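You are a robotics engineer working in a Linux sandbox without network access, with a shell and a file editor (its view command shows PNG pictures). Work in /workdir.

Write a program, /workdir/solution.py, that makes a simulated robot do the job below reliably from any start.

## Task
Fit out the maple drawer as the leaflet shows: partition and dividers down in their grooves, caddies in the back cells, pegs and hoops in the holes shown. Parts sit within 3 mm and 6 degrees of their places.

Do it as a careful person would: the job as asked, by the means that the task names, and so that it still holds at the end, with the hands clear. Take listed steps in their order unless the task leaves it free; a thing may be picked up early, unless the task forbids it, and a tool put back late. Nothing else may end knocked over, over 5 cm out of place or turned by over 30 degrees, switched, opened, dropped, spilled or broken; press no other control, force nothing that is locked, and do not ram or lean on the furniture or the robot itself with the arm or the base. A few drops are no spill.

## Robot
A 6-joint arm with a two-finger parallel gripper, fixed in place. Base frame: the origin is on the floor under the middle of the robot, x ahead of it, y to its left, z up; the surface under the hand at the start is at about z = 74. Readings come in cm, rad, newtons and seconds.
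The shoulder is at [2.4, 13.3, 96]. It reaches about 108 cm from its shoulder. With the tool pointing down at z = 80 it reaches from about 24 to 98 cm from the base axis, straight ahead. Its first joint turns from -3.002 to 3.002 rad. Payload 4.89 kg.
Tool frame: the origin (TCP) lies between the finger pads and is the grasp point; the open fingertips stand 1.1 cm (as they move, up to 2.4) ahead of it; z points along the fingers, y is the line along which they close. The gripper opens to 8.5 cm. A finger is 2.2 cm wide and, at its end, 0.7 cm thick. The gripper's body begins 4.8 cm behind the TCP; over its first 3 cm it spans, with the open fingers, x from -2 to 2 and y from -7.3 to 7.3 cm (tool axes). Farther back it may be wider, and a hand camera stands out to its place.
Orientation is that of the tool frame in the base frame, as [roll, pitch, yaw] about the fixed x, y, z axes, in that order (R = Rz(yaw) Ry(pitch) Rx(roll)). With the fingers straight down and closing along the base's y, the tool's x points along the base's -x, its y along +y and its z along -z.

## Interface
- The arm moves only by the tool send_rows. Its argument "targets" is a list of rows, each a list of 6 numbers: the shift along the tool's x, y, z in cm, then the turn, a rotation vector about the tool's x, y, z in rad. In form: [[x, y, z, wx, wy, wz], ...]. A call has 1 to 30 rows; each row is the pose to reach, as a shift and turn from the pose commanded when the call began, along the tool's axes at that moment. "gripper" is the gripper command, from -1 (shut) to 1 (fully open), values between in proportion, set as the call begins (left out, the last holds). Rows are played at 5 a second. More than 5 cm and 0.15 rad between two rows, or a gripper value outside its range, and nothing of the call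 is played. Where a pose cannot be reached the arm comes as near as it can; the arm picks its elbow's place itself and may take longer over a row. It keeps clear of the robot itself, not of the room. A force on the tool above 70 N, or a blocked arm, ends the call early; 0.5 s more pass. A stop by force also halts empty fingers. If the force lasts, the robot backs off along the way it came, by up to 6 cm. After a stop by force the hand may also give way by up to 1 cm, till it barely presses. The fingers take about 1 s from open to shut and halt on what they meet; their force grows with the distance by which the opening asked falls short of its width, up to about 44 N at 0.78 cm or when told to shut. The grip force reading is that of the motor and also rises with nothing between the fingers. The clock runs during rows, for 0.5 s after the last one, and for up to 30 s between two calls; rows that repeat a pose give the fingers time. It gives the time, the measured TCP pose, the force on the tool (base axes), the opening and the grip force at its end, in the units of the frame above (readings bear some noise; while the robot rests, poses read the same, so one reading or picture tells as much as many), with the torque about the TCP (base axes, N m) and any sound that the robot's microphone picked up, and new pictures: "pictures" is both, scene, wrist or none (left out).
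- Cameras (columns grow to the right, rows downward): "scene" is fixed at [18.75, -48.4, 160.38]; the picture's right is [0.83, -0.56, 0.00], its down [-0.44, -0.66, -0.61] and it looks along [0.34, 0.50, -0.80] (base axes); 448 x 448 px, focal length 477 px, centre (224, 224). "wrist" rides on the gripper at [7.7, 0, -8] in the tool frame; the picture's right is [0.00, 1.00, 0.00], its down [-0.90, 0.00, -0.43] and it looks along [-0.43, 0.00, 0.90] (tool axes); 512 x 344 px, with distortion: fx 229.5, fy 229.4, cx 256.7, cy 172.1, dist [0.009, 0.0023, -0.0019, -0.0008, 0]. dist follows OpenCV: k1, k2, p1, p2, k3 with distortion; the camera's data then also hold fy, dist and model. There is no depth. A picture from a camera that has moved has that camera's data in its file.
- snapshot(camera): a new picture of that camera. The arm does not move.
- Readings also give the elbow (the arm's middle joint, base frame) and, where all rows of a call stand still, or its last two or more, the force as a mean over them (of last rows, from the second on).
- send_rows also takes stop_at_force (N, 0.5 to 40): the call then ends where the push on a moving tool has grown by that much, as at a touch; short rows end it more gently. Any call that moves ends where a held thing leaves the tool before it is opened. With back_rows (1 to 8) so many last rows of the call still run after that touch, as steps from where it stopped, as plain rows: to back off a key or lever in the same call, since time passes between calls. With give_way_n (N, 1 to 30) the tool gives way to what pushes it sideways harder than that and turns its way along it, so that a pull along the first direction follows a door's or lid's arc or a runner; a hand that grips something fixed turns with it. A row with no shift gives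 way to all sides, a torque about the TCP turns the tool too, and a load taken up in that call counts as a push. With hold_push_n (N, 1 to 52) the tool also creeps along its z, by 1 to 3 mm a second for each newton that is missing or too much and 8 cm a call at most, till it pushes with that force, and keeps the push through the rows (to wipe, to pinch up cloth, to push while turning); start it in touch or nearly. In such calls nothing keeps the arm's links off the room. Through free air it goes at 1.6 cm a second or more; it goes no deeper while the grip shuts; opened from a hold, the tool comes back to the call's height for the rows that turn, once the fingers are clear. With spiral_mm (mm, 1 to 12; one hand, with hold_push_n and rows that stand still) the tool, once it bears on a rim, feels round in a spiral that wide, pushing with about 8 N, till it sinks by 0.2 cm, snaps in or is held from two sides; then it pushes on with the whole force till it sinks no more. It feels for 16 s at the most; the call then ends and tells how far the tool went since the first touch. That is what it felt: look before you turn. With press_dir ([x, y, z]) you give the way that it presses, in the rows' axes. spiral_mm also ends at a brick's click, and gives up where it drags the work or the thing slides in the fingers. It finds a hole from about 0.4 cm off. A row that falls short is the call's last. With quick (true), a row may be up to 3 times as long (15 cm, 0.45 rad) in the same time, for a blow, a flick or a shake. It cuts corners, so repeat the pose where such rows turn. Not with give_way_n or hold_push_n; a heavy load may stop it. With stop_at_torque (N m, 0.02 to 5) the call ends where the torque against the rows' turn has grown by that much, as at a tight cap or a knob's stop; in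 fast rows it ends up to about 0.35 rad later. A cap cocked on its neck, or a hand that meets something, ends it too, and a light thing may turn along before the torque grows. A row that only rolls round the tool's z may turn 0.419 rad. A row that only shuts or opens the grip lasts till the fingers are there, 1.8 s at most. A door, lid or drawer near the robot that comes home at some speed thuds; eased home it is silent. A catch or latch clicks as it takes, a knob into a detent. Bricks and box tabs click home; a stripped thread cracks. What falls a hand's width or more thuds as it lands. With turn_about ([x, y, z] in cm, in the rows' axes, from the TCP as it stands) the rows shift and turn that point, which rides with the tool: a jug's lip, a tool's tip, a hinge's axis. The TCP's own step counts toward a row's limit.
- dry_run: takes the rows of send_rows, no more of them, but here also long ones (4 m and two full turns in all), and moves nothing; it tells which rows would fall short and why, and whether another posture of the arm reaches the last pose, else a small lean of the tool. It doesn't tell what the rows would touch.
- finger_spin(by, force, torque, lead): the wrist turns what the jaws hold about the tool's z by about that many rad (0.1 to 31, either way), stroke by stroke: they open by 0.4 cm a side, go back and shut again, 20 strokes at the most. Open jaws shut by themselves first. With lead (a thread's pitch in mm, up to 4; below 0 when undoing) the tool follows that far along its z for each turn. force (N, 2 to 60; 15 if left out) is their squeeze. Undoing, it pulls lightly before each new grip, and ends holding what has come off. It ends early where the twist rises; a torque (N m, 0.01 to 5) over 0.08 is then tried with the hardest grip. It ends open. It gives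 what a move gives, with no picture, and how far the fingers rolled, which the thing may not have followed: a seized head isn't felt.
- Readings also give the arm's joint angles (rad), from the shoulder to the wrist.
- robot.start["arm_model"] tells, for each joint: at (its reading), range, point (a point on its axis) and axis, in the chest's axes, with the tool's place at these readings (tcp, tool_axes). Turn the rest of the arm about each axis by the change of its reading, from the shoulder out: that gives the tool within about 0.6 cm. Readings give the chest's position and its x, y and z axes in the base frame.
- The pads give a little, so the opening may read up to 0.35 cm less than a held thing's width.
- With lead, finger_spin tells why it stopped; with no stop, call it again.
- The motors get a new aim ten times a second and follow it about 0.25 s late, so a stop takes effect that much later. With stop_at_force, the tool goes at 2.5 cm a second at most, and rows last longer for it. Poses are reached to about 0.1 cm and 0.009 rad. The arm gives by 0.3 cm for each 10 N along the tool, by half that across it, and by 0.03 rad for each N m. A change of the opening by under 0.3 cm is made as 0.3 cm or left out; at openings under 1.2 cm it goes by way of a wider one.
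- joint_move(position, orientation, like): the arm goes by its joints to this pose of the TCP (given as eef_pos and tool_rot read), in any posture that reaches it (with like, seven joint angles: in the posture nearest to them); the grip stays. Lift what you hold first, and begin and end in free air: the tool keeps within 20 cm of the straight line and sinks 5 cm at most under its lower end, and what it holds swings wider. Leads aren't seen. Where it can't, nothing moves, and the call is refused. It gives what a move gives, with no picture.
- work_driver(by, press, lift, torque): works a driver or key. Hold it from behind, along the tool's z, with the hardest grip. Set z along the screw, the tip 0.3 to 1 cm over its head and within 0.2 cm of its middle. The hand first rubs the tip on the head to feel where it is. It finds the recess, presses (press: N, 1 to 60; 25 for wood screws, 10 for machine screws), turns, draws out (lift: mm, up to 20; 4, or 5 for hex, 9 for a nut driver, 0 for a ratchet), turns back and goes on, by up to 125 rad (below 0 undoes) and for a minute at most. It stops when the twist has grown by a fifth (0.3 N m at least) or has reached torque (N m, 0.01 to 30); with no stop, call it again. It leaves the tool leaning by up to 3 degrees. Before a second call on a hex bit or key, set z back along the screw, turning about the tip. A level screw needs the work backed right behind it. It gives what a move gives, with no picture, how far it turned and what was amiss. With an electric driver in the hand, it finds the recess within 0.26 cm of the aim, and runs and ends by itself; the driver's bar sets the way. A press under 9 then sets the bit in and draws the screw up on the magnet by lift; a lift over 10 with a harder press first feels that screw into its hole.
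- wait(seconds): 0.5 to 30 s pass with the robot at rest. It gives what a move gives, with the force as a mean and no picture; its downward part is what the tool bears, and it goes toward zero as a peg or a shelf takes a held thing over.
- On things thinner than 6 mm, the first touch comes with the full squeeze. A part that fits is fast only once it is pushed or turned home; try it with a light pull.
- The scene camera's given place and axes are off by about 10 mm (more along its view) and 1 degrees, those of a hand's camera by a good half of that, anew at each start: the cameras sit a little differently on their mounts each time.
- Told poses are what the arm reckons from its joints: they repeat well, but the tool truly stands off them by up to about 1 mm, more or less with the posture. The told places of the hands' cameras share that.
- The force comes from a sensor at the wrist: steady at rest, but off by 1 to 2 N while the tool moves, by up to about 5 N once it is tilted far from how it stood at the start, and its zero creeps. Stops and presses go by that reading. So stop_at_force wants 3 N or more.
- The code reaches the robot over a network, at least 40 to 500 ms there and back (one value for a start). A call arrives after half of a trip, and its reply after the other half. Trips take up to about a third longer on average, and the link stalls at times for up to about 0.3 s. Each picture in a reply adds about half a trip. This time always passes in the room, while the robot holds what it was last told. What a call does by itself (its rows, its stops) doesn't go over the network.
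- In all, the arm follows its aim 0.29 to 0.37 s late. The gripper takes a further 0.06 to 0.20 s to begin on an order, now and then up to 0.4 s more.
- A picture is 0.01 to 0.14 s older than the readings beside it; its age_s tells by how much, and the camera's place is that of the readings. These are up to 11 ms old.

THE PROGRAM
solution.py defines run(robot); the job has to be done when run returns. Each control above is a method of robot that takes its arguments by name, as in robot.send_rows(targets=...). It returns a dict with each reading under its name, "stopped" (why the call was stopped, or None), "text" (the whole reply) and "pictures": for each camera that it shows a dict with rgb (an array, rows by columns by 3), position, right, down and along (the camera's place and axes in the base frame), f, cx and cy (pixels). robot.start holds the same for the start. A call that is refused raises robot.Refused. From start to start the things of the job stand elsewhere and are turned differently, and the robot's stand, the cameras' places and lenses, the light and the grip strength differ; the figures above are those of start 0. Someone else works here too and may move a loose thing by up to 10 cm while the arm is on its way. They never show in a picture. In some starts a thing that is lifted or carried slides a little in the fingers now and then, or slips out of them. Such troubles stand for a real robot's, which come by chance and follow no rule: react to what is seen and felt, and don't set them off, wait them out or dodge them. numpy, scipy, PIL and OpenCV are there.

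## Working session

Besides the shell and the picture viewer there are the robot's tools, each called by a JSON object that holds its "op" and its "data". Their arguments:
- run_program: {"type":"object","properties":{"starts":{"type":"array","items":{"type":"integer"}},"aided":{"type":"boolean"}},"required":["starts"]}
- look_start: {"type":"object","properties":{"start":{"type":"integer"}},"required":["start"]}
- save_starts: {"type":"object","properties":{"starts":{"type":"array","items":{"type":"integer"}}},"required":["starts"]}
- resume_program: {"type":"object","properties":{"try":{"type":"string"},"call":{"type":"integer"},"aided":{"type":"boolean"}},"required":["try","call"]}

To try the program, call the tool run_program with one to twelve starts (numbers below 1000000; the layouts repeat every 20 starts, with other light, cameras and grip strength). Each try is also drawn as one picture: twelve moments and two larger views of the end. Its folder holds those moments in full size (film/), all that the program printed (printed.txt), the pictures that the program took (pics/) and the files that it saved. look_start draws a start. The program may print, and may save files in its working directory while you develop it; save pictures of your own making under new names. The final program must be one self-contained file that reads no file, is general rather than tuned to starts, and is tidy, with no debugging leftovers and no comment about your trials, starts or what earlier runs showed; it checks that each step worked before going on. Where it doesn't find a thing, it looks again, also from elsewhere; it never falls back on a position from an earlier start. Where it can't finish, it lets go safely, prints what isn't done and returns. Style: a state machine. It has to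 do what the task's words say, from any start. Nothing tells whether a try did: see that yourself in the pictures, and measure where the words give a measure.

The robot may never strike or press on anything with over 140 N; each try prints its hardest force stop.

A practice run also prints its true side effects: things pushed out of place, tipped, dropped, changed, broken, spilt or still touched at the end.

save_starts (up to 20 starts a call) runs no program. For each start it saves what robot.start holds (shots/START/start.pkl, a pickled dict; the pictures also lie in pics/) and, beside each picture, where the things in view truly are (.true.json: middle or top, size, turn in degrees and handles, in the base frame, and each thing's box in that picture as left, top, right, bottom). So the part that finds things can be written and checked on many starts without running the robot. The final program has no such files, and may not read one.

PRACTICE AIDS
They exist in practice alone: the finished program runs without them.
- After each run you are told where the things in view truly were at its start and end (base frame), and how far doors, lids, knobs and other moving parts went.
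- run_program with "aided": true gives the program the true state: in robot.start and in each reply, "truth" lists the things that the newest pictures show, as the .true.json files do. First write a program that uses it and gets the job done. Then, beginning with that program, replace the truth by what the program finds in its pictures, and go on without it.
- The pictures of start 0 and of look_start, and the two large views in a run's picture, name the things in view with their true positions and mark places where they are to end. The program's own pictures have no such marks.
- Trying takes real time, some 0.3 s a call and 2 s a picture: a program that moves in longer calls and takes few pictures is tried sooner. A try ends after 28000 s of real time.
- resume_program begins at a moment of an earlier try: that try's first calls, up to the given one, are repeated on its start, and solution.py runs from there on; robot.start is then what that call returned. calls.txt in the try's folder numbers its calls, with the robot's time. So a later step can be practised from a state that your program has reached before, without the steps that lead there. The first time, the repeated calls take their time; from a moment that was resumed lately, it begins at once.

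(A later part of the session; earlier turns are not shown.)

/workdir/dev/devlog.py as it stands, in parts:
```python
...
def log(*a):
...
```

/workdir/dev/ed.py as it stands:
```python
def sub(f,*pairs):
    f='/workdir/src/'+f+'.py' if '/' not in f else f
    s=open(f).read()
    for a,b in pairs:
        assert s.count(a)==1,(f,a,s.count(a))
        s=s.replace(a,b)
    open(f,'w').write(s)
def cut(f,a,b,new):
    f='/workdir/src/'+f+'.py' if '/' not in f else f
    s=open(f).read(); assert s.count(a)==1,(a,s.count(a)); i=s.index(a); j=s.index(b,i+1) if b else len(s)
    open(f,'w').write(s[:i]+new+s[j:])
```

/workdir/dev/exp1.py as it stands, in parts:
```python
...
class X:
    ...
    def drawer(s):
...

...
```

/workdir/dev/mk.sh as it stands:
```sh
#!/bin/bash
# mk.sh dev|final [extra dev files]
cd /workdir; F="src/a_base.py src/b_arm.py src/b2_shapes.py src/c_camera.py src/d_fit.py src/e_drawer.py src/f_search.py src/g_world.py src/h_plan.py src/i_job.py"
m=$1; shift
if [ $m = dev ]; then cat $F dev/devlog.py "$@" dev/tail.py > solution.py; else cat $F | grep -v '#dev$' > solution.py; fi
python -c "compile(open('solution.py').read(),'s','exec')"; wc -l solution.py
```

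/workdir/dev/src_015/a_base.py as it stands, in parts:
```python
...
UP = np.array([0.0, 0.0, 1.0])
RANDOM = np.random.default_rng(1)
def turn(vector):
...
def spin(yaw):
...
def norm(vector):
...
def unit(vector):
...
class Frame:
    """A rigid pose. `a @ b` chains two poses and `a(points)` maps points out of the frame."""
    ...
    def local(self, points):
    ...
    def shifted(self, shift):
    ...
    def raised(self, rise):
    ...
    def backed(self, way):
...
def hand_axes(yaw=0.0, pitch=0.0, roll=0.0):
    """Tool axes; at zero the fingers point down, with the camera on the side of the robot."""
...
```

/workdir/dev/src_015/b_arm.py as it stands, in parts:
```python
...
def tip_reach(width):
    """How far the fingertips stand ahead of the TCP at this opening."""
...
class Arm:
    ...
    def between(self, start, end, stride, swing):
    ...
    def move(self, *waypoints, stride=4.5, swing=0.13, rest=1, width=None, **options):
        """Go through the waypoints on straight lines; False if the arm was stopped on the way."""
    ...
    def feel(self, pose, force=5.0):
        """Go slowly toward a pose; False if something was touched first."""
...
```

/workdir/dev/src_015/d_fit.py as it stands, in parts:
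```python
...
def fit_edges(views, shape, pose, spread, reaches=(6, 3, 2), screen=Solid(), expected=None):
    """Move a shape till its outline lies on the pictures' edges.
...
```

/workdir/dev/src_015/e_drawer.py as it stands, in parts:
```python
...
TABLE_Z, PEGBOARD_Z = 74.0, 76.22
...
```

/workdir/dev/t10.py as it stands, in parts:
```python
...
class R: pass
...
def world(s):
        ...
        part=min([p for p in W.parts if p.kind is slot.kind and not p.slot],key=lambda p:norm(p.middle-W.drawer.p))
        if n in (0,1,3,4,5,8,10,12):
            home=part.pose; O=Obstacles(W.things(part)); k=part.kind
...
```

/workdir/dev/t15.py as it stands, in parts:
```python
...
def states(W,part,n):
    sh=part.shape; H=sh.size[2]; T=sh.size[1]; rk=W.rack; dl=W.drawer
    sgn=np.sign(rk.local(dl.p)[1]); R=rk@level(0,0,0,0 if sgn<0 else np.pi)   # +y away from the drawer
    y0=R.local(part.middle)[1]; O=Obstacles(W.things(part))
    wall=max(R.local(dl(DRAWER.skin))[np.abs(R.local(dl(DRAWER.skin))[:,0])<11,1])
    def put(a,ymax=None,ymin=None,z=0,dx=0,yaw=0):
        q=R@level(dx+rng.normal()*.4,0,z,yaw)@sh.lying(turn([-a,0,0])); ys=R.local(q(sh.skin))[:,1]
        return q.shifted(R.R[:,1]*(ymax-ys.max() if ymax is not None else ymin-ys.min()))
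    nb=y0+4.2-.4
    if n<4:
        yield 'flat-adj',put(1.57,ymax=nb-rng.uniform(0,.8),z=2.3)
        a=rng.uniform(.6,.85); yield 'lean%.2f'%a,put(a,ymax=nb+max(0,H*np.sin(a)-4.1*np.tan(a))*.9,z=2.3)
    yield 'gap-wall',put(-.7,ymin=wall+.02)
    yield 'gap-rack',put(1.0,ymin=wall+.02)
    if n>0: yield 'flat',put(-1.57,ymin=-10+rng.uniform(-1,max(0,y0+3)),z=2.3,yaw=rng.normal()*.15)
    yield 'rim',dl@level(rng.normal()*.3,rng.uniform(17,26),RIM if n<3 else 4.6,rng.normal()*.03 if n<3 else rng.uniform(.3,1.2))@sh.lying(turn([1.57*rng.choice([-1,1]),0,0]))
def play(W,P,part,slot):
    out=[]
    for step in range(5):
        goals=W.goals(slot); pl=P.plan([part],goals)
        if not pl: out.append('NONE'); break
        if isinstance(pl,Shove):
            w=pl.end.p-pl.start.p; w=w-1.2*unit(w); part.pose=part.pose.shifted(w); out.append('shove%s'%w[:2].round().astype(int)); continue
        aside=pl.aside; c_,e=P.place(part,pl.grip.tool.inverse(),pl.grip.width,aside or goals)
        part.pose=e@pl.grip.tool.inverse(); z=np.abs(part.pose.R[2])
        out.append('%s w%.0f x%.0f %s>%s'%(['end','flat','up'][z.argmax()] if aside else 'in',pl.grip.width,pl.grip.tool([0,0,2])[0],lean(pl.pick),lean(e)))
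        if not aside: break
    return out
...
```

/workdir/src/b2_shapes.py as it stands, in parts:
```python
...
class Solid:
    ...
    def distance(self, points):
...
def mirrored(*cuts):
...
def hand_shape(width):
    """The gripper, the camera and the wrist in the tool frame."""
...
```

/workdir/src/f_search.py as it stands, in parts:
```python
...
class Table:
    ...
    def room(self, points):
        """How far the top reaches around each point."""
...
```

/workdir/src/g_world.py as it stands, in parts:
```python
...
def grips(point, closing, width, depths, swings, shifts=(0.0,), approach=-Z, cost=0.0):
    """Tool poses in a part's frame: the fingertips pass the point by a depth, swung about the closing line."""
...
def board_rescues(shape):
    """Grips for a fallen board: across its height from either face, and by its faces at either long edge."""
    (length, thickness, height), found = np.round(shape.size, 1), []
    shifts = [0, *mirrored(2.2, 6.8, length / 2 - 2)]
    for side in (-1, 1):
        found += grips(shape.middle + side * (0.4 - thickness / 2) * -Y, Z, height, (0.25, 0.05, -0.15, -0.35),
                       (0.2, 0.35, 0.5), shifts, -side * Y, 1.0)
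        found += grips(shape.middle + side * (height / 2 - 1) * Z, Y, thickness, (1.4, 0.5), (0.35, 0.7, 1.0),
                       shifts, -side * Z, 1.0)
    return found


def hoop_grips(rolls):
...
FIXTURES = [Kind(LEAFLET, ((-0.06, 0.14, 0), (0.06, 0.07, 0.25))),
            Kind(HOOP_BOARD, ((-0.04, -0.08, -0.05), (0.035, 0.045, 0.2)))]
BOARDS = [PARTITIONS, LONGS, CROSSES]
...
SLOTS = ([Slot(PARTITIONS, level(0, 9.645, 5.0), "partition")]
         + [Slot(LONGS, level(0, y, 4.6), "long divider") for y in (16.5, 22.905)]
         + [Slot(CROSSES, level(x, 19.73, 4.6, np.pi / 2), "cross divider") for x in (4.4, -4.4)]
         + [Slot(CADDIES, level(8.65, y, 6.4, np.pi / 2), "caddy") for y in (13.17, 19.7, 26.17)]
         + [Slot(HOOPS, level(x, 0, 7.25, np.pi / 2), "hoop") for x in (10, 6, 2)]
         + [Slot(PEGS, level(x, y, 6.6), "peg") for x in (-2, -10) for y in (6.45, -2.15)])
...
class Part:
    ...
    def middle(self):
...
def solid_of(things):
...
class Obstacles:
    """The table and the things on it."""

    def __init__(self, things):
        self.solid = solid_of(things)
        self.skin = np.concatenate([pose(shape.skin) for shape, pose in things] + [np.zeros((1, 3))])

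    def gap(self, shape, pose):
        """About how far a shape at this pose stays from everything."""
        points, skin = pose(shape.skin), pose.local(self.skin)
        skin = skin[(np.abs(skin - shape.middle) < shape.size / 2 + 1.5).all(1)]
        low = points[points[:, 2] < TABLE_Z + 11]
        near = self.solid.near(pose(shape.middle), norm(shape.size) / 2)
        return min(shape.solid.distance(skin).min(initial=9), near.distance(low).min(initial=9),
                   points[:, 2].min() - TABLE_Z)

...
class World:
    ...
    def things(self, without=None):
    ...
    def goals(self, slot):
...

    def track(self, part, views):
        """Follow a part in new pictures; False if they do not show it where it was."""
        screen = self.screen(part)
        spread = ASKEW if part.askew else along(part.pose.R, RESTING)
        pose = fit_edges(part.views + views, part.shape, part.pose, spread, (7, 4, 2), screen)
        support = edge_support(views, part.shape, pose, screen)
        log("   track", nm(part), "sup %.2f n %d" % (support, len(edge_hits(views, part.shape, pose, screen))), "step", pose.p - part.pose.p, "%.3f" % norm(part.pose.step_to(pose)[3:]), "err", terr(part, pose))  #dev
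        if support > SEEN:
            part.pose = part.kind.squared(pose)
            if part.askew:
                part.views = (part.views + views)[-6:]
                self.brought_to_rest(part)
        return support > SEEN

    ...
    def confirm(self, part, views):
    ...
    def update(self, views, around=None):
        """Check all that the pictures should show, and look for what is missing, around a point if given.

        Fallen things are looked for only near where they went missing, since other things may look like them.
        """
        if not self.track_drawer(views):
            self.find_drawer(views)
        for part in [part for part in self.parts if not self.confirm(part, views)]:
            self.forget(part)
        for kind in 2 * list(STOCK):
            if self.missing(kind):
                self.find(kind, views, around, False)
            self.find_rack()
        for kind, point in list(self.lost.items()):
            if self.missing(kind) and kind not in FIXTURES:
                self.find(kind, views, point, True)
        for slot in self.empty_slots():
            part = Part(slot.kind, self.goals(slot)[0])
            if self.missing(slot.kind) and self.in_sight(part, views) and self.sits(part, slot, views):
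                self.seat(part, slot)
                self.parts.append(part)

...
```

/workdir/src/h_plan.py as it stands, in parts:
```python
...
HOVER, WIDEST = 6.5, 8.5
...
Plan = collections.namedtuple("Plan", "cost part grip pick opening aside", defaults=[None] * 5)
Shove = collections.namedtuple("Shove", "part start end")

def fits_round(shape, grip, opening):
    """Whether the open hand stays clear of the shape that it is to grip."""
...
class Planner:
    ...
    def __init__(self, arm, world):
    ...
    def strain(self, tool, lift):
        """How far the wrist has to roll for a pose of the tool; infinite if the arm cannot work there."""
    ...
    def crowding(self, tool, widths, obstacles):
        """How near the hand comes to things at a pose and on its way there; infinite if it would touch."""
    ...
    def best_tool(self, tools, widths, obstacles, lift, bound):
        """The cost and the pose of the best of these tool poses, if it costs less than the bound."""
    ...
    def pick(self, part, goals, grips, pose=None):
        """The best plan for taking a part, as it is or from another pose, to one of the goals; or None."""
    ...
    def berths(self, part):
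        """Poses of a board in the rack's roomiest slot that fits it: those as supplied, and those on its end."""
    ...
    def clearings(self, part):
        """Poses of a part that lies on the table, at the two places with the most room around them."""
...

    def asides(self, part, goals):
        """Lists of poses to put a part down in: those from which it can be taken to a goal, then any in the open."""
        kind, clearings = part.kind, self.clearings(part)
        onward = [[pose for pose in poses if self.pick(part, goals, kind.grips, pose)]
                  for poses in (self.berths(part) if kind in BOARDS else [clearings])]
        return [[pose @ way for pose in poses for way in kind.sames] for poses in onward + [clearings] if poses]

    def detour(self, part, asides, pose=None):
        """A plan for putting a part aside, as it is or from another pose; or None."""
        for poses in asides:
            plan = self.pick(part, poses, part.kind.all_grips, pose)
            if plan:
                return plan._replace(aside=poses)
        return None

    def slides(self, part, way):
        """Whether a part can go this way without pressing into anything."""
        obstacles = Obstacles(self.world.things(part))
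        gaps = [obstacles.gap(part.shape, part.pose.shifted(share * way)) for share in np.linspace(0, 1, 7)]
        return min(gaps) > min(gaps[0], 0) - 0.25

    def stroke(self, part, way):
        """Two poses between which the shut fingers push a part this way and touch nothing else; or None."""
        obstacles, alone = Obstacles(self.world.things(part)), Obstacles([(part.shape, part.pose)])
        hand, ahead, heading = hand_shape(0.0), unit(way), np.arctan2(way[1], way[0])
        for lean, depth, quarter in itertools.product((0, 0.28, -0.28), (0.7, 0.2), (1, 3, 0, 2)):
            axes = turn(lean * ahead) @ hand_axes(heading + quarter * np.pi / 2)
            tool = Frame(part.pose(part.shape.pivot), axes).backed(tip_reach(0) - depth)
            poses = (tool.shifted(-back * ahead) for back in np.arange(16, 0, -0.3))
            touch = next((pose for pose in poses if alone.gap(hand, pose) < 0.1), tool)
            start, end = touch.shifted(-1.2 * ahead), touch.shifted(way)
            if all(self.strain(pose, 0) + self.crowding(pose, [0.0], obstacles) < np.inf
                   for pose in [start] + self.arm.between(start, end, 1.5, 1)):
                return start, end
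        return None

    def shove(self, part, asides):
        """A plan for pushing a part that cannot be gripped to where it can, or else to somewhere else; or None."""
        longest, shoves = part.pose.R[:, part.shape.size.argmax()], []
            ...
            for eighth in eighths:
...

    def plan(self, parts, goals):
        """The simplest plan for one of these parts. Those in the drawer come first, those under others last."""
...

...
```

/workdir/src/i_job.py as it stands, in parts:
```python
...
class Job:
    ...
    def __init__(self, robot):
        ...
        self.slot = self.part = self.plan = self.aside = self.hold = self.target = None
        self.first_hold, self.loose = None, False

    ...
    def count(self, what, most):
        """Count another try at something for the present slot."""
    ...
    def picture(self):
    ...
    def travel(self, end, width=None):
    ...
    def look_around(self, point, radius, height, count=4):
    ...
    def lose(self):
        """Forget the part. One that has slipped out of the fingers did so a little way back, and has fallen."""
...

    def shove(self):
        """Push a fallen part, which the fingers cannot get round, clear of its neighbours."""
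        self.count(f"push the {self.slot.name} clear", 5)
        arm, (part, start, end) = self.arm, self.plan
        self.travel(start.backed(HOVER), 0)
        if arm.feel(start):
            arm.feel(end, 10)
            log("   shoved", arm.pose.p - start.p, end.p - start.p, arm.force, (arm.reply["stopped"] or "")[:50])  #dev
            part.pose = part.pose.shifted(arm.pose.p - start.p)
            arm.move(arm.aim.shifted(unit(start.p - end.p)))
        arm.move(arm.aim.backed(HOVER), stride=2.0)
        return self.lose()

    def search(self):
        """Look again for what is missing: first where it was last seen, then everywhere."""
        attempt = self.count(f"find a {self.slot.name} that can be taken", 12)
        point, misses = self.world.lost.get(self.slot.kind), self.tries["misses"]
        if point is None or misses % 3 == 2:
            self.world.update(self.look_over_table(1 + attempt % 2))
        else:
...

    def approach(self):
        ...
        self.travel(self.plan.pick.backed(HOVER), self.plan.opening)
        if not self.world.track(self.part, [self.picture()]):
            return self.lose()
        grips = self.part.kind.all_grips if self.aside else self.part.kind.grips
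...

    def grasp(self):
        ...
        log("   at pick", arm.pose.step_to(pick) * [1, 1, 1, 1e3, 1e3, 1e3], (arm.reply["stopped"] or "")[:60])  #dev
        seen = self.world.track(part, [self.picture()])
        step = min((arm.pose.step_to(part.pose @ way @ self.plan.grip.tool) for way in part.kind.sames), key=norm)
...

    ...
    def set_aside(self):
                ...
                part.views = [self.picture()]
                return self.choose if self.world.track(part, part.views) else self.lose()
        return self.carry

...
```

View /workdir/dev/t.png

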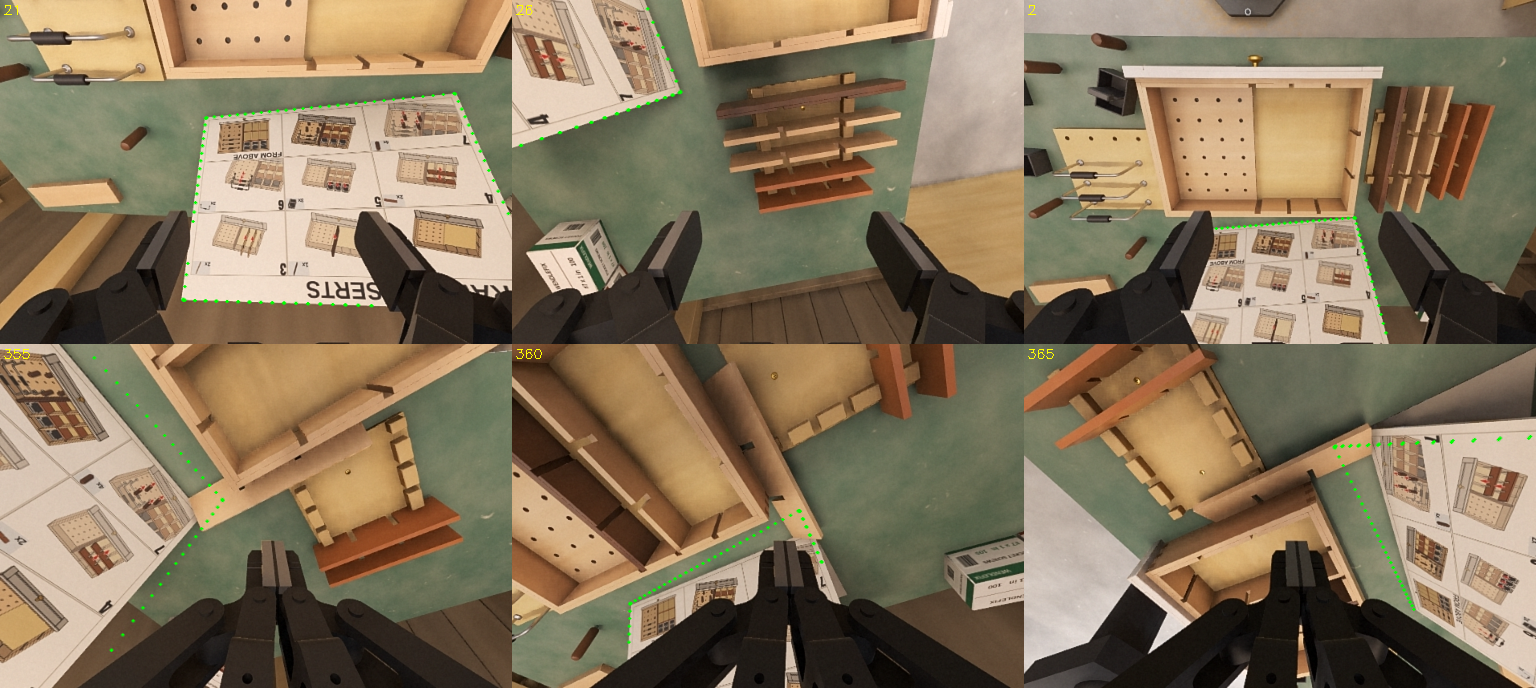

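```bash
cd /workdir/dev; python - <<'E'
from ed import *
sub('g_world',
('''    def __init__(self, things):
        self.solid = solid_of(things)
''','''    def __init__(self, things, floor=TABLE_Z):
        self.solid, self.floor = solid_of(things), floor
'''),
("                   points[:, 2].min() - TABLE_Z)","                   points[:, 2].min() - self.floor)"),
('''    def track(self, part, views):
        """Follow a part in new pictures; False if they do not show it where it was."""''','''    def track(self, part, views, earlier=()):
        """Follow a part in new pictures, with the help of earlier ones; False if they do not show it where it was."""'''),
("fit_edges(part.views + views, part.shape","fit_edges([*(part.views or earlier), *views], part.shape"),
('''        """Check all that the pictures should show, and look for what is missing, around a point if given.
''','''        """Check what the pictures should show and look for what is missing; only around a point if one is given.
'''),
('''        for part in [part for part in self.parts if not self.confirm(part, views)]:
''','''        near = [part for part in self.parts
                if around is None or part.shape.solid.distance(part.pose.local(around))[0] < 20]
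        for part in [part for part in near if not self.confirm(part, views)]:
'''))
cut('h_plan',"    def slides(self","    def stroke(self",'''    def slides(self, part, way):
        """Whether a part can go this way without pressing into what it touches or meeting anything else."""
        for thing in self.world.things(part):
            obstacle = Obstacles([thing], -np.inf)
            gaps = [obstacle.gap(part.shape, part.pose.shifted(share * way)) for share in np.linspace(0, 1, 7)]
            if min(gaps) < (0.4 if gaps[0] > 0.7 else min(gaps[0], 0) - 0.25):
                return False
        return True

''')
sub('i_job',
("        if not self.world.track(self.part, [self.picture()]):\n","        self.sighting = [self.picture()]\n        if not self.world.track(self.part, self.sighting):\n"),
("seen = self.world.track(part, [self.picture()])","seen = self.world.track(part, [self.picture()], self.sighting)"),
("self.first_hold, self.loose = None, False","self.sighting, self.first_hold, self.loose = [], None, False"),
("""                return self.choose if self.world.track(part, part.views) else self.lose()
""","""                seen = self.world.track(part, self.look_around(part.middle, 13, 29, 3))
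                return self.choose if seen else self.lose()
"""))
E
cat > t16.py <<'E'
from t15 import *
W,P=world(int(sys.argv[2]))
L=[p for p in W.parts if p.kind is FIXTURES[0]][0]; print('leaflet',W.drawer.local(L.pose([[0,21,0],[0,-21,0]])).round(1).tolist(),'rack',W.drawer.local(W.rack.p))
E
for s in 40 41 42 43 44 45 46 47 48 49; do python t16.py 1 $s; done
```

```text
leaflet [[22.3, 36.6, -2.9], [18.5, -5.2, -1.9]] rack [-1.02 44.52 -2.22]
leaflet [[24.0, 23.5, -2.1], [25.0, -18.4, -2.1]] rack [-0.99 44.56 -2.22]
leaflet [[18.8, 33.6, -2.1], [22.8, -8.2, -2.1]] rack [ 0.39 45.01 -2.22]
leaflet [[24.5, 38.3, -2.1], [24.3, -3.7, -2.1]] rack [ 1.17 45.17 -2.22]
leaflet [[22.8, 36.5, -2.1], [19.0, -5.3, -2.1]] rack [-0.99 44.55 -2.22]
leaflet [[27.9, 22.1, -2.1], [22.6, -19.6, -2.1]] rack [-1.14 44.23 -2.22]
leaflet [[22.9, 30.2, -2.1], [24.3, -11.7, -2.1]] rack [-4.11 45.07 -2.22]
leaflet [[17.5, 39.9, -2.1], [24.2, -1.5, -2.0]] rack [-0.99 44.52 -2.22]
leaflet [[-31.8, -21.2, -2.1], [-23.4, 19.9, -2.1]] rack [ -2.36 -24.44  -2.22]
leaflet [[26.1, 35.5, -2.0], [27.9, -6.5, -2.1]] rack [-0.32 44.93 -2.22]
```

```bash
cd /workdir/dev; grep -n -B6 -A6 "hold_push" exp3.py | cut -c1-200; python - <<'E'
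from ed import *
sub('h_plan',('Shove = collections.namedtuple("Shove", "part start end")','Shove = collections.namedtuple("Shove", "part start end drags")'))
cut('h_plan',"    def stroke(self","    def plan(self",'''    def stroke(self, part, way, drags):
        """A plan for moving a part this way with the shut fingers, pushing from behind or dragging from above."""
        obstacles, alone = Obstacles(self.world.things(part)), Obstacles([(part.shape, part.pose)])
        hand, heading, toward = hand_shape(0.0), np.arctan2(way[1], way[0]), -UP if drags else unit(way)
        for lean, depth, quarter in itertools.product((0, 0.28, -0.28), (0.7, 0.2), (1, 3, 0, 2)):
            axes = turn(lean * toward) @ hand_axes(heading + quarter * np.pi / 2)
            tool = Frame(part.pose(part.shape.pivot), axes).backed(tip_reach(0) - depth)
            poses = (tool.shifted(-back * toward) for back in np.arange(16, 0, -0.3))
            touch = next((pose for pose in poses if alone.gap(hand, pose) < 0.1), tool)
            start, end = touch.shifted(-1.2 * toward), touch.shifted(way)
            if all(self.strain(pose, 0) + self.crowding(pose, [0.0], obstacles) < np.inf
                   for pose in [start] + self.arm.between(start, end, 1.5, 1)):
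                return Shove(part, start, end, drags)
        return None

    def climb(self, part):
        """A plan for dragging a board that lies tilted against something low up onto it; or None."""
        upward = part.pose.R[:, 2] * np.sign(part.pose.R[2, 2])
        if part.kind in BOARDS and 0.3 < upward[2] < 0.8 and self.slides(part, 3 * upward):
            return self.stroke(part, 4 * upward, True)
        return None

    def shove(self, part, asides):
        """A plan for moving a part that cannot be gripped to where it can, or else to somewhere else; or None."""
        longest, shoves = part.pose.R[:, part.shape.size.argmax()], []
        flat = part.kind in BOARDS and abs(part.pose.R[2, 1]) > 0.55
        for eighths, length in itertools.product(((0, 4), (2, 6, 1, 3, 5, 7)), (6.0, 9.5, 13.0)):
            for eighth in eighths:
                way = length * spin(np.arctan2(longest[1], longest[0]) + eighth * np.pi / 4) @ X
                if self.slides(part, way) and self.world.table.room(part.middle[None] + way)[0] > 7:
                    shove = self.stroke(part, way, False) or flat and self.stroke(part, way, True)
                    shoves += [shove] if shove else []
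                    if shove and self.detour(part, asides, part.pose.shifted(way)):
                        return shove
        return self.climb(part) or (shoves[RANDOM.integers(len(shoves))] if shoves else None)

''')
cut('i_job',"    def shove(self","    def search(self",'''    def shove(self):
        """Push or drag a fallen part, which the fingers cannot get round, clear of its neighbours."""
        self.count(f"push the {self.slot.name} clear", 6)
        arm, (part, start, end, drags) = self.arm, self.plan
        way = (end.p - start.p) * [1, 1, 0]
        self.travel(start.backed(HOVER), 0)
        if arm.feel(start):
            if not drags:
                arm.feel(end, 10)
            elif not arm.feel(start.raised(-2.5), 4):
                arm.play(arm.between(arm.aim, arm.aim.shifted(way), max(0.2, norm(way) / 29), 1), hold_push_n=4)
            log("   shoved", drags, arm.pose.p - start.p, end.p - start.p, arm.force, (arm.reply["stopped"] or "")[:50])  #dev
            part.pose = part.pose.shifted((arm.pose.p - start.p) * [1, 1, 0])
            arm.move(arm.aim.shifted(UP if drags else -unit(way)))
        arm.move(arm.aim.backed(HOVER), stride=2.0)
        return self.lose()

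''')
E
sed -i "s/w=pl.end.p-pl.start.p; w=w-1.2\*unit(w); part.pose=part.pose.shifted(w); out.append('shove%s'%w\[:2\].round().astype(int)); continue/w=(pl.end.p-pl.start.p)*[1,1,0]; w=w-1.2*unit(w)*(not pl.drags); part.pose=part.pose.shifted(w); out.append(('drag%s' if pl.drags else 'shove%s')%w[:2].round().astype(int))\n            if pl.drags and norm(w)<4: m=part.middle; part.pose=level(m[0],m[1],76.3)@part.shape.lying(turn([1.5708*np.sign(part.pose.R[2,1]),0,0]))\n            continue/" t15.py; sed -i "s/yield 'gap-rack',put(1.0,/yield 'gap-rack',put(.97,/" t15.py; (timeout 570 python t15.py 1 43 44 > t15a.txt &  timeout 570 python t15.py 1 45 42 > t15b.txt; wait); cat t15a.txt t15b.txt
```

```text
35-    def truth():
36-        return np.array([t["centre"] for t in self.robot.snapshot(camera="scene")["truth"] if "partition" in t["name"]][0])
37-    for way in ([0, -3, 0], [4, 0, 0], [0, 1.5, 0]):
38-        c = truth(); tool = Frame(c + [0, 0, 2.4], hand_axes(1.57))
39-        self.travel(tool.raised(8), 0); arm.move(tool.raised(3)); arm.feel(tool.raised(-1), 3)
40-        a = arm.aim; n = int(norm(np.array(way)) / 0.2)
41:        arm.play([a] * 2 + [a.shifted(np.array(way) * (k + 1) / n) for k in range(n)] + [a.shifted(way)] * 2, hold_push_n=5)
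42-        tell(self, "dragged", "partition"); arm.move(arm.aim.raised(8), stride=2.0)
43-Job.run = script
== 43 [56.68 -0.76 76.22] 0.01
0 flat-adj g0.0 shove[-6  0] | end w6 x-11 0.50>1.07 | in w1 x0 1.22>0.35 t17
0 lean0.64 g0.0 shove[6 0] | up w1 x11 0.64>0.00 | in w1 x0 0.00>0.00 t11
0 gap-wall g-0.3 shove[6 0] | up w1 x11 0.70>0.00 | in w1 x0 0.00>0.00 t13
0 gap-rack g0.0 drag[0 3] | shove[-6  0] | end w6 x-11 0.50>1.07 | in w1 x0 1.22>0.35 t32
0 rim g0.0 end w6 x0 0.50>1.07 | in w1 x0 1.22>0.35 t2
1 flat-adj g0.0 shove[6 0] | end w6 x11 0.35>1.22 | in w1 x-1 0.87>0.70 t12
1 lean0.68 g0.0 end w6 x11 0.98>1.07 | in w1 x-1 0.87>0.70 t6
1 gap-wall g-0.1 shove[6 0] | up w1 x11 0.70>0.00 | in w1 x0 0.00>0.00 t12
1 gap-rack g0.0 up w1 x-11 1.12>0.70 | in w1 x0 0.00>0.00 t3
1 flat g0.0 end w6 x0 0.35>1.22 | in w1 x1 0.87>0.70 t4
1 rim g0.0 end w6 x0 0.50>1.07 | in w1 x1 0.87>0.70 t3
3 flat-adj g0.0 shove[6 0] | flat w6 x7 0.00>0.00 | end w6 x-0 0.35>1.22 | in w1 x1 0.87>0.70 t21
3 lean0.84 g-0.0 end w6 x-0 0.80>1.22 | in w1 x1 0.87>0.70 t6
3 gap-wall g-0.1 shove[9 0] | in w1 x7 0.70>0.00 t20
3 gap-rack g0.0 in w1 x-1 0.97>0.00 t0
3 flat g0.0 end w6 x0 0.50>1.07 | in w1 x1 0.87>0.70 t5
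3 rim g-0.4 end w6 x-0 0.50>1.07 | in w1 x1 0.87>0.70 t5
== 44 [73.45 -5.01 76.22] 0.00
0 flat-adj g0.0 shove[-6  0] | end w6 x-11 0.50>1.07 | in w1 x0 1.22>0.35 t14
0 lean0.71 g0.0 shove[6 0] | up w1 x11 0.78>0.35 | in w1 x0 0.00>0.00 t9
0 gap-wall g-0.4 shove[9 0] | up w1 x11 0.70>0.00 | in w1 x0 0.00>0.00 t12
0 gap-rack g-0.5 drag[0 3] | shove[-6  0] | end w6 x-11 0.50>1.07 | in w1 x0 1.22>0.35 t27
0 rim g0.0 end w6 x0 0.50>1.07 | in w1 x0 1.22>0.35 t2
1 flat-adj g0.0 shove[13  0] | end w6 x7 0.50>1.07 | in w1 x0 1.22>0.35 t19
1 lean0.79 g0.0 shove[-6  0] | up w1 x-11 0.79>0.00 | in w1 x0 0.00>0.00 t12
1 gap-wall g-0.3 drag[6 0] | up w1 x11 0.70>0.00 | in w1 x0 0.00>0.00 t9
1 gap-rack g-0.1 end w1 x-10 1.12>0.87 | in w1 x0 1.22>0.35 t5
1 flat g0.0 end w6 x2 0.35>1.22 | in w1 x0 1.22>0.35 t4
1 rim g0.0 end w6 x0 0.50>1.07 | in w1 x0 1.22>0.35 t2
3 flat-adj g0.0 shove[-13   0] | end w6 x-2 0.50>1.07 | in w1 x-1 0.87>0.70 t25
3 lean0.67 g0.0 end w6 x0 1.00>1.07 | in w1 x-1 0.87>0.70 t5
3 gap-wall g-0.3 shove[9 0] | up w1 x8 0.70>0.00 | in w1 x-1 0.00>0.00 t14
3 gap-rack g-0.1 in w1 x-1 0.97>0.00 t0
3 flat g0.0 end w6 x0 0.50>1.07 | in w1 x1 0.87>0.70 t5
3 rim g-0.3 end w6 x-0 0.50>1.07 | in w1 x1 0.87>0.70 t6
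== 45 [67.1  10.25 76.22] -0.03
0 flat-adj g0.0 shove[9 0] | drag[-9  0] | shove[13  0] | drag[-13   0] | shove[6 0] t105
0 lean0.64 g0.0 shove[-6  0] | up w1 x-11 0.64>0.00 | in w1 x0 0.00>0.00 t14
0 gap-wall g-0.6 drag[6 0] | up w1 x11 0.70>0.00 | in w1 x0 0.00>0.00 t8
0 gap-rack g-0.3 drag[0 3] | shove[6 0] | shove[13  0] | shove[13  0] | NONE t67
0 rim g0.0 end w6 x-0 0.50>1.07 | in w1 x-1 0.87>0.70 t3
1 flat-adj g0.0 shove[9 0] | drag[-9  0] | drag[-4 -4] | shove[9 0] | shove[9 0] t135
1 lean0.68 g0.0 shove[6 0] | up w1 x12 0.94>0.70 | in w1 x0 0.00>0.00 t10
1 gap-wall g-0.4 drag[6 0] | up w1 x11 0.70>0.00 | in w1 x0 0.00>0.00 t9
1 gap-rack g-0.3 up w1 x-11 1.12>0.70 | in w1 x0 0.00>0.00 t3
1 flat g0.0 shove[-6  0] | end w6 x-11 0.50>1.07 | in w1 x1 0.87>0.70 t16
1 rim g0.0 end w6 x-0 0.50>1.07 | in w1 x-1 0.87>0.70 t4
3 flat-adj g0.0 shove[-13   0] | end w6 x-2 0.50>1.07 | in w1 x-1 0.87>0.70 t25
3 lean0.84 g-0.0 shove[-6  0] | up w1 x-6 1.04>0.70 | in w1 x-1 0.00>0.00 t15
3 gap-wall g-0.4 drag[9 0] | up w1 x8 0.70>0.00 | in w1 x-1 0.00>0.00 t14
3 gap-rack g-0.3 in w1 x1 1.01>0.35 t0
3 flat g0.0 end w6 x0 0.50>1.07 | in w1 x1 0.87>0.70 t6
3 rim g-0.4 end w6 x-0 0.50>1.07 | in w1 x1 0.87>0.70 t6
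== 42 [62.31 -0.49 76.22] 0.00
0 flat-adj g0.0 shove[-6  0] | end w6 x-11 0.50>1.07 | in w1 x0 1.22>0.35 t20
0 lean0.71 g0.0 shove[6 0] | up w1 x11 0.78>0.35 | in w1 x0 0.00>0.00 t13
0 gap-wall g-0.3 NONE t8
0 gap-rack g-0.0 drag[0 3] | shove[-6  0] | end w6 x-11 0.50>1.07 | in w1 x0 1.22>0.35 t22
0 rim g0.0 end w6 x0 0.50>1.07 | in w1 x0 1.22>0.35 t2
1 flat-adj g0.0 shove[-6  0] | end w6 x-11 0.50>1.07 | in w1 x3 0.87>0.70 t16
1 lean0.79 g-0.0 shove[6 0] | up w1 x11 0.85>0.35 | in w1 x0 0.00>0.00 t9
1 gap-wall g-0.2 NONE t7
1 gap-rack g0.0 up w1 x-11 1.12>0.70 | in w1 x0 0.00>0.00 t3
1 flat g0.0 end w6 x2 0.35>1.22 | in w1 x-3 0.87>0.70 t4
1 rim g0.0 end w6 x0 0.50>1.07 | in w1 x3 0.87>0.70 t2
```

```bash
cd /workdir/dev; cat > t16.py <<'E'
from t15 import *
W,P=world(int(sys.argv[2]))
for n,slot in enumerate(SLOTS[:2]):
    part=min([p for p in W.parts if p.kind is slot.kind and not p.slot],key=lambda p:norm(p.middle-W.drawer.p))
    st=dict(states(W,part,n)); part.pose=st['flat-adj']; goals=W.goals(slot)
    A=P.asides(part,goals); print(n,[len(a) for a in A],[len(b) for b in P.berths(part)],len(P.clearings(part)), part.middle, part.pose.R[2])
    for a in A[:-1]: print([ (p(part.shape.middle).round(1).tolist(),p.R[2].round().tolist(),p.R[:,1].round().tolist()) for p in a])
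    for L in (-6,-9.5,-13,6,9.5):
        way=L*unit(part.pose.R[:,0]); pose=part.pose.shifted(way); O=Obstacles(W.things(part))
        picks=[g for g in part.kind.all_grips if fits_round(part.shape,g,min(g.width+1.1,8.5)) and P.best_tool([pose@g.tool],[g.width,g.width+1.1],O,3,np.inf)[1]]
        print(L,'slides',P.slides(part,way),'room',W.table.room(part.middle[None]+way),'stroke',[bool(P.stroke(part,way,d)) for d in (0,1)],'detour',[bool(P.detour(part,[a],pose)) for a in A],len(picks))
    part.pose=W.goals(slot)[0]; part.slot=slot
E
python t16.py 1 45
```

```text
0 [2, 4] [2, 8] 0 [67.79 46.51 76.9 ] [ 0. -1.  0.]
[([67.5, 46.1, 77.8], [0.0, 0.0, 1.0], [0.0, 1.0, 0.0]), ([67.5, 46.1, 77.8], [0.0, 0.0, 1.0], [-0.0, -1.0, 0.0])]
-6 slides True room [15.78] stroke [True, True] detour [False, False] 24
-9.5 slides True room [12.28] stroke [True, True] detour [False, False] 52
-13 slides True room [8.78] stroke [True, True] detour [False, False] 104
6 slides True room [27.78] stroke [True, True] detour [False, False] 8
9.5 slides True room [31.27] stroke [True, True] detour [False, False] 28
1 [2, 4] [2, 8] 0 [67.69 50.69 76.7 ] [ 0. -1.  0.]
[([67.5, 50.3, 77.6], [0.0, 0.0, 1.0], [0.0, 1.0, 0.0]), ([67.5, 50.3, 77.6], [0.0, 0.0, 1.0], [-0.0, -1.0, 0.0])]
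-6 slides True room [15.69] stroke [True, True] detour [False, False] 48
-9.5 slides True room [12.19] stroke [True, True] detour [False, False] 96
-13 slides True room [8.69] stroke [True, True] detour [False, False] 144
6 slides True room [27.69] stroke [True, True] detour [False, False] 16
9.5 slides True room [30.26] stroke [True, True] detour [False, False] 24
```

```bash
cd /workdir/dev; python - <<'E'
from ed import *
cut('h_plan',"    def asides(self","    def detour(self",'''    def asides(self, part, goals):
        """Lists of poses to put a part down in: those from which it can be taken to a goal, then any others."""
        kind, clearings = part.kind, self.clearings(part)
        berths = self.berths(part) if kind in BOARDS else []
        onward = [[pose for pose in poses if self.pick(part, goals, kind.grips, pose)]
                  for poses in berths or [clearings]]
        lists = onward + [clearings] + berths[1:]
        return [[pose @ way for pose in poses for way in kind.sames] for poses in lists if poses]

''')
E
(timeout 570 python t15.py 1 45 > t15a.txt &  timeout 570 python t15.py 1 48 > t15b.txt; wait); cat t15a.txt t15b.txt | grep -v "| in [^|]*$" ; grep adj t15a.txt
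```

```text
== 45 [67.1  10.25 76.22] -0.03
0 flat-adj g0.0 shove[-6  0] | end w6 x-11 0.50>1.07 | end w1 x-1 0.57>0.57 | end w1 x-1 0.57>0.57 | end w1 x-1 0.57>0.57 t30
0 gap-rack g-0.3 drag[0 3] | shove[-6  0] | end w6 x-11 0.50>1.07 | end w1 x-1 0.57>0.57 | end w1 x-1 0.57>0.57 t50
1 flat-adj g0.0 shove[-6  0] | end w6 x-11 0.50>1.07 | end w1 x-1 0.57>0.57 | end w1 x-1 0.57>0.57 | end w1 x-1 0.57>0.57 t28
3 flat-adj g0.0 shove[-6  0] | end w6 x-7 0.50>1.07 | end w1 x1 0.57>0.57 | end w1 x1 0.57>0.57 | end w1 x1 0.57>0.57 t28
3 lean0.84 g-0.0 end w6 x-2 0.80>1.22 | end w1 x1 0.57>0.57 | end w1 x1 0.57>0.57 | end w1 x1 0.57>0.57 | end w1 x1 0.57>0.57 t20
3 gap-rack g-0.3 in w1 x1 1.01>0.35 t0
== 48 [70.31 15.21 76.22] -3.13
3 flat-adj g0.0 shove[6 0] | flat w6 x8 0.20>0.20 | flat w6 x0 0.00>0.00 | flat w6 x0 0.00>0.00 | flat w6 x0 0.00>0.00 t25
3 gap-rack g-0.2 in w1 x-1 0.97>0.00 t0
0 flat-adj g0.0 shove[-6  0] | end w6 x-11 0.50>1.07 | end w1 x-1 0.57>0.57 | end w1 x-1 0.57>0.57 | end w1 x-1 0.57>0.57 t30
1 flat-adj g0.0 shove[-6  0] | end w6 x-11 0.50>1.07 | end w1 x-1 0.57>0.57 | end w1 x-1 0.57>0.57 | end w1 x-1 0.57>0.57 t28
3 flat-adj g0.0 shove[-6  0] | end w6 x-7 0.50>1.07 | end w1 x1 0.57>0.57 | end w1 x1 0.57>0.57 | end w1 x1 0.57>0.57 t28
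```

```bash
cd /workdir/dev; python - <<'E'
from ed import *
sub('g_world',('''    """Grips for a fallen board: across its height from either face, and by its faces at either long edge."""''',
'''    """Grips for a fallen board: across its height from either face, and by its faces at any edge."""'''),
('''                       shifts, -side * Z, 1.0)
''','''                       shifts, -side * Z, 1.0)
        found += grips(shape.middle + side * (length / 2 - 1) * X, Y, thickness, (1.4,), (0.35, 0.7),
                       mirrored(1.2), -side * X, 1.0)
'''))
E
cat > t16.py <<'E'
from t15 import *
W,P=world(int(sys.argv[2]))
for n,slot in enumerate(SLOTS[:4]):
  part=min([p for p in W.parts if p.kind is slot.kind and not p.slot],key=lambda p:norm(p.middle-W.drawer.p))
  if n==3:
    st=dict(states(W,part,n)); part.pose=st['flat-adj']; goals=W.goals(slot)
    A=P.asides(part,goals); print(n,[len(a) for a in A],[len(b) for b in P.berths(part)],len(P.clearings(part)), part.middle, part.pose.R[2])
    for p in P.clearings(part): print(p(part.shape.middle),'%.2f'%p.yaw,p.R[2],[bool(P.detour(part,[a],p)) for a in A[:2]])
  part.pose=W.goals(slot)[0]; part.slot=slot
E
python t16.py 1 48 &  timeout 570 python t15.py 1 45 | grep "adj\|rack\|lean"; wait
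```

```text
3 [2, 4, 8, 8] [2, 8] 8 [72.73 44.45 76.7 ] [ 0. -1.  0.]
[ 62.  -51.   74.4] 2.36 [0. 1. 0.] [False, False]
[ 62.  -51.   74.4] -0.79 [0. 1. 0.] [False, True]
[ 62.  -51.   74.4] 2.36 [ 0. -1.  0.] [False, True]
[ 62.  -51.   74.4] -0.79 [ 0. -1.  0.] [False, False]
[58.  55.  74.4] 1.57 [0. 1. 0.] [False, True]
[58.  55.  74.4] -1.57 [0. 1. 0.] [False, True]
[58.  55.  74.4] 1.57 [ 0. -1.  0.] [False, True]
[58.  55.  74.4] -1.57 [ 0. -1.  0.] [False, True]
0 flat-adj g0.0 shove[-6  0] | end w6 x-11 0.50>1.07 | end w1 x-11 0.00>0.00 | in w1 x0 1.22>0.35 t22
0 lean0.64 g0.0 shove[-6  0] | up w1 x-11 0.64>0.00 | in w1 x0 0.00>0.00 t17
0 gap-rack g-0.3 drag[0 3] | shove[-6  0] | end w6 x-11 0.50>1.07 | end w1 x-11 0.00>0.00 | in w1 x0 1.22>0.35 t45
1 flat-adj g0.0 shove[-6  0] | end w6 x-11 0.50>1.07 | end w1 x-11 0.00>0.00 | in w1 x1 0.87>0.70 t22
1 lean0.68 g0.0 shove[6 0] | up w1 x12 0.94>0.70 | in w1 x0 0.00>0.00 t12
1 gap-rack g-0.3 up w1 x-11 1.12>0.70 | in w1 x0 0.00>0.00 t3
3 flat-adj g0.0 shove[-6  0] | end w6 x-7 0.50>1.07 | end w1 x-8 0.00>0.00 | in w1 x1 0.87>0.70 t19
3 lean0.84 g-0.0 end w6 x-2 0.80>1.22 | end w1 x-8 0.00>0.00 | in w1 x1 0.87>0.70 t9
3 gap-rack g-0.3 in w1 x1 1.01>0.35 t0
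```

```bash
cd /workdir/dev; python - <<'E'
from ed import *
sub('h_plan',("lists = onward + [clearings] + berths[1:]","lists = onward + berths[1:] + [clearings]"))
E
sed -i 's/if n in (0,1,3,4,5,8,10,12):/if n in (5,7,8,9,10,12):/' t10.py; (timeout 500 python t10.py 1 40 41 42 43 44 > t15a.txt &  timeout 500 python t10.py 2 45 46 47 48 49 > t15b.txt; wait); cat t15a.txt t15b.txt | sed 's/  */ /g' | grep -v "^peg.* 0 direct\|^caddy.* 0 direct" | cut -c1-200
```

```text
== 40 [53.42 4.93 76.22] -0.00
caddy [ 36. -10.] 0 aside(80) w3.4 c1.1 0.00>0.00 [ 81. -16.] | aside(80) w3.4 c1.0 0.00>0.00 [ 81. -16.] | aside(80) w3.4 c1.0 0.00>0.00 [ 81. -16.] | aside(80) w3.4 c1.0 0.00>0.00 [ 81. -16.] t 12
caddy [ 44. -32.] 0 aside(34) w3.4 c5.4 0.50>1.07 [ 46. -40.] | direct w1.2 c0.4 0.00>0.00 t 4
hoop [ 51. -14.] 1.5 aside(24) w0.6 c4.2 0.00>0.00 [ 46. -40.] | direct w0.6 c11.5 0.72>0.85 t 20
hoop [ 67. -10.] 1.5 aside(24) w0.6 c3.2 0.00>0.00 [ 70. -40.] | direct w0.6 c11.0 0.72>0.85 t 19
hoop [ 64. -15.] 1.5 aside(32) w0.6 c4.4 0.00>0.00 [ 70. -40.] | aside(32) w0.6 c4.4 0.00>0.00 [ 70. -40.] | aside(32) w0.6 c4.4 0.00>0.00 [ 70. -40.] | aside(32) w0.6 c4.4 0.00>0.00 [ 70. -40.] t 70
peg [ 68. -16.] 2.3 direct w2.0 c5.4 1.07>0.50 t 1
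== 41 [53.51 4.91 76.22] 0.00
caddy [59. 9.] 2.3 aside(36) w5.3 c5.5 0.50>1.07 [ 44. -42.] | direct w1.2 c0.4 0.00>0.00 t 4
caddy [ 58. -20.] 1.5 direct w1.2 c5.3 0.72>0.85 t 0
hoop [ 59. -13.] 1.5 aside(10) w0.6 c4.4 0.00>0.00 [ 65. -40.] | direct w0.6 c11.0 0.72>0.85 t 19
hoop [ 63. -21.] 1.5 aside(10) w0.6 c4.4 0.00>0.00 [ 65. -40.] | direct w0.6 c11.0 0.72>0.85 t 18
hoop [ 62. -13.] 1.5 aside(32) w0.6 c4.5 0.00>0.00 [ 79. -24.] | aside(32) w0.6 c4.3 0.00>0.00 [ 79. -24.] | aside(32) w0.6 c4.3 0.00>0.00 [ 79. -24.] | aside(32) w0.6 c4.3 0.00>0.00 [ 79. -24.] t 67
peg [71. -7.] 0 NONE t 41
== 42 [62.31 -0.49 76.22] 0.00
caddy [56. -3.] 2.3 aside(24) w5.3 c5.7 0.50>1.07 [ 52. -51.] | direct w1.2 c0.3 0.00>0.00 t 4
caddy [ 65. -38.] 1.5 aside(24) w3.4 c5.8 0.50>1.07 [ 51. -22.] | direct w1.2 c0.4 0.00>0.00 t 3
hoop [ 63. -19.] 1.5 aside(6) w0.6 c4.7 0.00>0.00 [ 65. -45.] | direct w0.6 c11.4 0.72>0.85 t 9
hoop [ 69. -27.] 1.5 direct w0.6 c11.6 0.72>0.85 t 0
hoop [ 75. -26.] 1.5 direct w0.6 c11.4 0.72>0.85 t 1
peg [ 57. -15.] 1.5 direct w2.0 c5.3 1.09>0.50 t 1
== 43 [56.68 -0.76 76.22] 0.01
caddy [ 45. -18.] 0 aside(34) w5.3 c6.1 0.50>1.07 [ 57. -46.] | direct w1.2 c0.3 0.00>0.00 t 3
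caddy [ 69. -24.] 1.5 NONE t 4
hoop [ 65. -28.] 1.5 aside(14) w0.6 c4.6 0.00>0.00 [50. 63.] | direct w0.6 c11.0 0.72>0.85 t 16
hoop [60. 1.] 2.3 aside(16) w0.6 c4.3 0.00>0.00 [50. 63.] | direct w0.6 c11.0 0.72>0.85 t 17
hoop [ 66. -23.] 1.5 aside(14) w0.6 c4.4 0.00>0.00 [ 59. -45.] | direct w0.6 c11.6 0.72>0.85 t 15
peg [64. -4.] 2.3 NONE t 44
== 44 [73.45 -5.01 76.22] 0.00
caddy [ 61. -28.] 0 aside(28) w3.4 c7.9 0.50>1.07 [59. 55.] | direct w1.2 c0.3 0.00>0.00 t 3
caddy [ 92. -23.] 0 shove [ 1. -6.] | aside(28) w1.2 c4.0 0.00>0.00 [59. 55.] | direct w1.2 c4.8 0.72>0.85 t 6
hoop [ 73. -27.] 1.5 aside(2) w0.6 c4.4 0.00>0.00 [59. 55.] | aside(2) w0.6 c4.3 0.00>0.00 [59. 55.] | aside(2) w0.6 c4.3 0.00>0.00 [59. 55.] | aside(2) w0.6 c4.3 0.00>0.00 [59. 55.] t 5
hoop [77. -6.] 2.3 aside(2) w0.6 c4.2 0.00>0.00 [59. 55.] | aside(2) w0.6 c4.3 0.00>0.00 [59. 55.] | aside(2) w0.6 c4.3 0.00>0.00 [59. 55.] | aside(2) w0.6 c4.3 0.00>0.00 [59. 55.] t 5
hoop [ 87. -31.] 1.5 direct w0.6 c11.5 0.72>0.85 t 0
== 45 [67.1 10.25 76.22] -0.03
caddy [58. -6.] 0 aside(22) w1.2 c3.1 0.00>0.00 [ 63. -32.] | direct w1.2 c4.8 0.72>0.85 t 4
caddy [ 58. -23.] 1.5 direct w1.2 c4.7 0.97>0.60 t 0
hoop [70. -9.] 1.5 aside(20) w0.6 c4.4 0.00>0.00 [56. -9.] | aside(20) w0.6 c4.3 0.00>0.00 [56. -9.] | aside(20) w0.6 c4.3 0.00>0.00 [56. -9.] | aside(20) w0.6 c4.3 0.00>0.00 [56. -9.] t 48
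hoop [70. 10.] 2.3 aside(20) w0.6 c4.2 0.00>0.00 [56. -9.] | aside(20) w0.6 c4.3 0.00>0.00 [56. -9.] | aside(20) w0.6 c4.3 0.00>0.00 [56. -9.] | aside(20) w0.6 c4.3 0.00>0.00 [56. -9.] t 46
hoop [ 77. -16.] 1.5 aside(20) w0.6 c4.6 0.00>0.00 [56. -9.] | aside(20) w0.6 c4.3 0.00>0.00 [56. -9.] | aside(20) w0.6 c4.3 0.00>0.00 [56. -9.] | aside(20) w0.6 c4.3 0.00>0.00 [56. -9.] t 48
peg [72. -4.] 1.5 shove [ 6. -2.] | aside(336) w2.0 c3.6 0.00>0.00 [ 56. -14.] | direct w2.0 c8.5 0.62>0.95 t 94
== 46 [61.28 -0.59 76.22] -0.01
caddy [63. 4.] 2.3 aside(32) w3.4 c5.9 0.50>1.07 [50. 63.] | direct w1.2 c0.3 0.00>0.00 t 3
caddy [ 56. -25.] 1.5 aside(80) w5.3 c2.1 0.25>0.25 [50. 63.] | aside(36) w3.4 c5.7 0.50>1.07 [ 51. -45.] | direct w1.2 c0.4 0.00>0.00 t 7
hoop [ 62. -20.] 1.5 aside(18) w0.6 c4.4 0.00>0.00 [50. 63.] | direct w0.6 c11.0 0.72>0.85 t 15
hoop [ 64. -20.] 1.5 direct w0.6 c11.3 0.72>0.85 t 1
hoop [ 69. -17.] 1.5 aside(22) w0.6 c4.5 0.00>0.00 [ 51. -45.] | direct w0.6 c12.2 0.52>1.05 t 16
== 47 [63.52 -0.1 76.22] -0.00
caddy [ 50. -19.] 0 aside(80) w5.3 c1.2 0.00>0.00 [ 51. -25.] | aside(34) w3.4 c5.3 0.50>1.07 [ 51. -25.] | direct w1.2 c0.4 0.00>0.00 t 7
caddy [72. 37.] 2.3 aside(30) w3.4 c5.5 0.50>1.07 [ 51. -30.] | direct w1.2 c0.4 0.00>0.00 t 4
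hoop [ 67. -22.] 1.5 aside(12) w0.6 c4.5 0.00>0.00 [ 65. -45.] | direct w0.6 c11.4 0.72>0.85 t 11
hoop [66. -4.] 2.3 aside(12) w0.6 c4.4 0.00>0.00 [ 65. -45.] | direct w0.6 c11.0 0.72>0.85 t 12
hoop [ 69. -27.] 1.5 direct w0.6 c11.6 0.62>0.95 t 1
peg [ 77. -13.] 1.5 aside(336) w2.0 c3.4 0.26>0.00 [ 51. -30.] | direct w2.0 c8.4 0.62>0.95 t 41
== 48 [70.31 15.21 76.22] -3.13
caddy [ 57. -25.] 0 aside(30) w1.2 c5.3 0.25>0.25 [58. 48.] | direct w1.2 c5.0 0.72>0.85 t 3
hoop [ 76. -34.] 1.5 direct w0.6 c12.0 0.52>1.05 t 1
hoop [ 80. -28.] 1.5 aside(10) w0.6 c4.5 0.00>0.00 [ 61. -31.] | direct w0.6 c10.4 0.72>0.85 t 8
hoop [73. 14.] 2.3 aside(12) w0.6 c5.3 0.00>0.00 [ 61. -31.] | aside(12) w0.6 c4.4 0.00>0.00 [ 61. -31.] | aside(12) w0.6 c4.4 0.00>0.00 [ 61. -31.] | aside(12) w0.6 c4.4 0.00>0.00 [ 61. -31.] t 30
peg [ 78. -19.] 1.5 aside(264) w2.0 c4.8 0.00>0.00 [ 61. -31.] | direct w2.0 c8.3 0.62>0.95 t 43
== 49 [62.39 -0.45 76.22] -0.01
caddy [ 48. -16.] 0 shove [ 6. -1.] | aside(32) w1.2 c4.6 0.25>0.25 [ 56. -48.] | direct w1.2 c7.1 0.72>0.85 t 7
hoop [ 64. -23.] 2.3 direct w0.6 c9.2 0.87>0.70 t 1
hoop [ 71. -28.] 1.5 direct w0.6 c11.0 0.72>0.85 t 1
hoop [ 76. -26.] 1.5 aside(10) w0.6 c4.3 0.00>0.00 [ 54. -48.] | direct w0.6 c11.6 0.72>0.85 t 13
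```

```bash
cd /workdir; dev/mk.sh dev; rm -rf dev/src_019; cp -r src dev/src_019; rm -f runs/010_start5*/calls* runs/018_start12[03]/calls*.pks; df -h . | tail -1
```

```text
1930 solution.py
/dev/vda        252G  2.2G   80G   3% /
```

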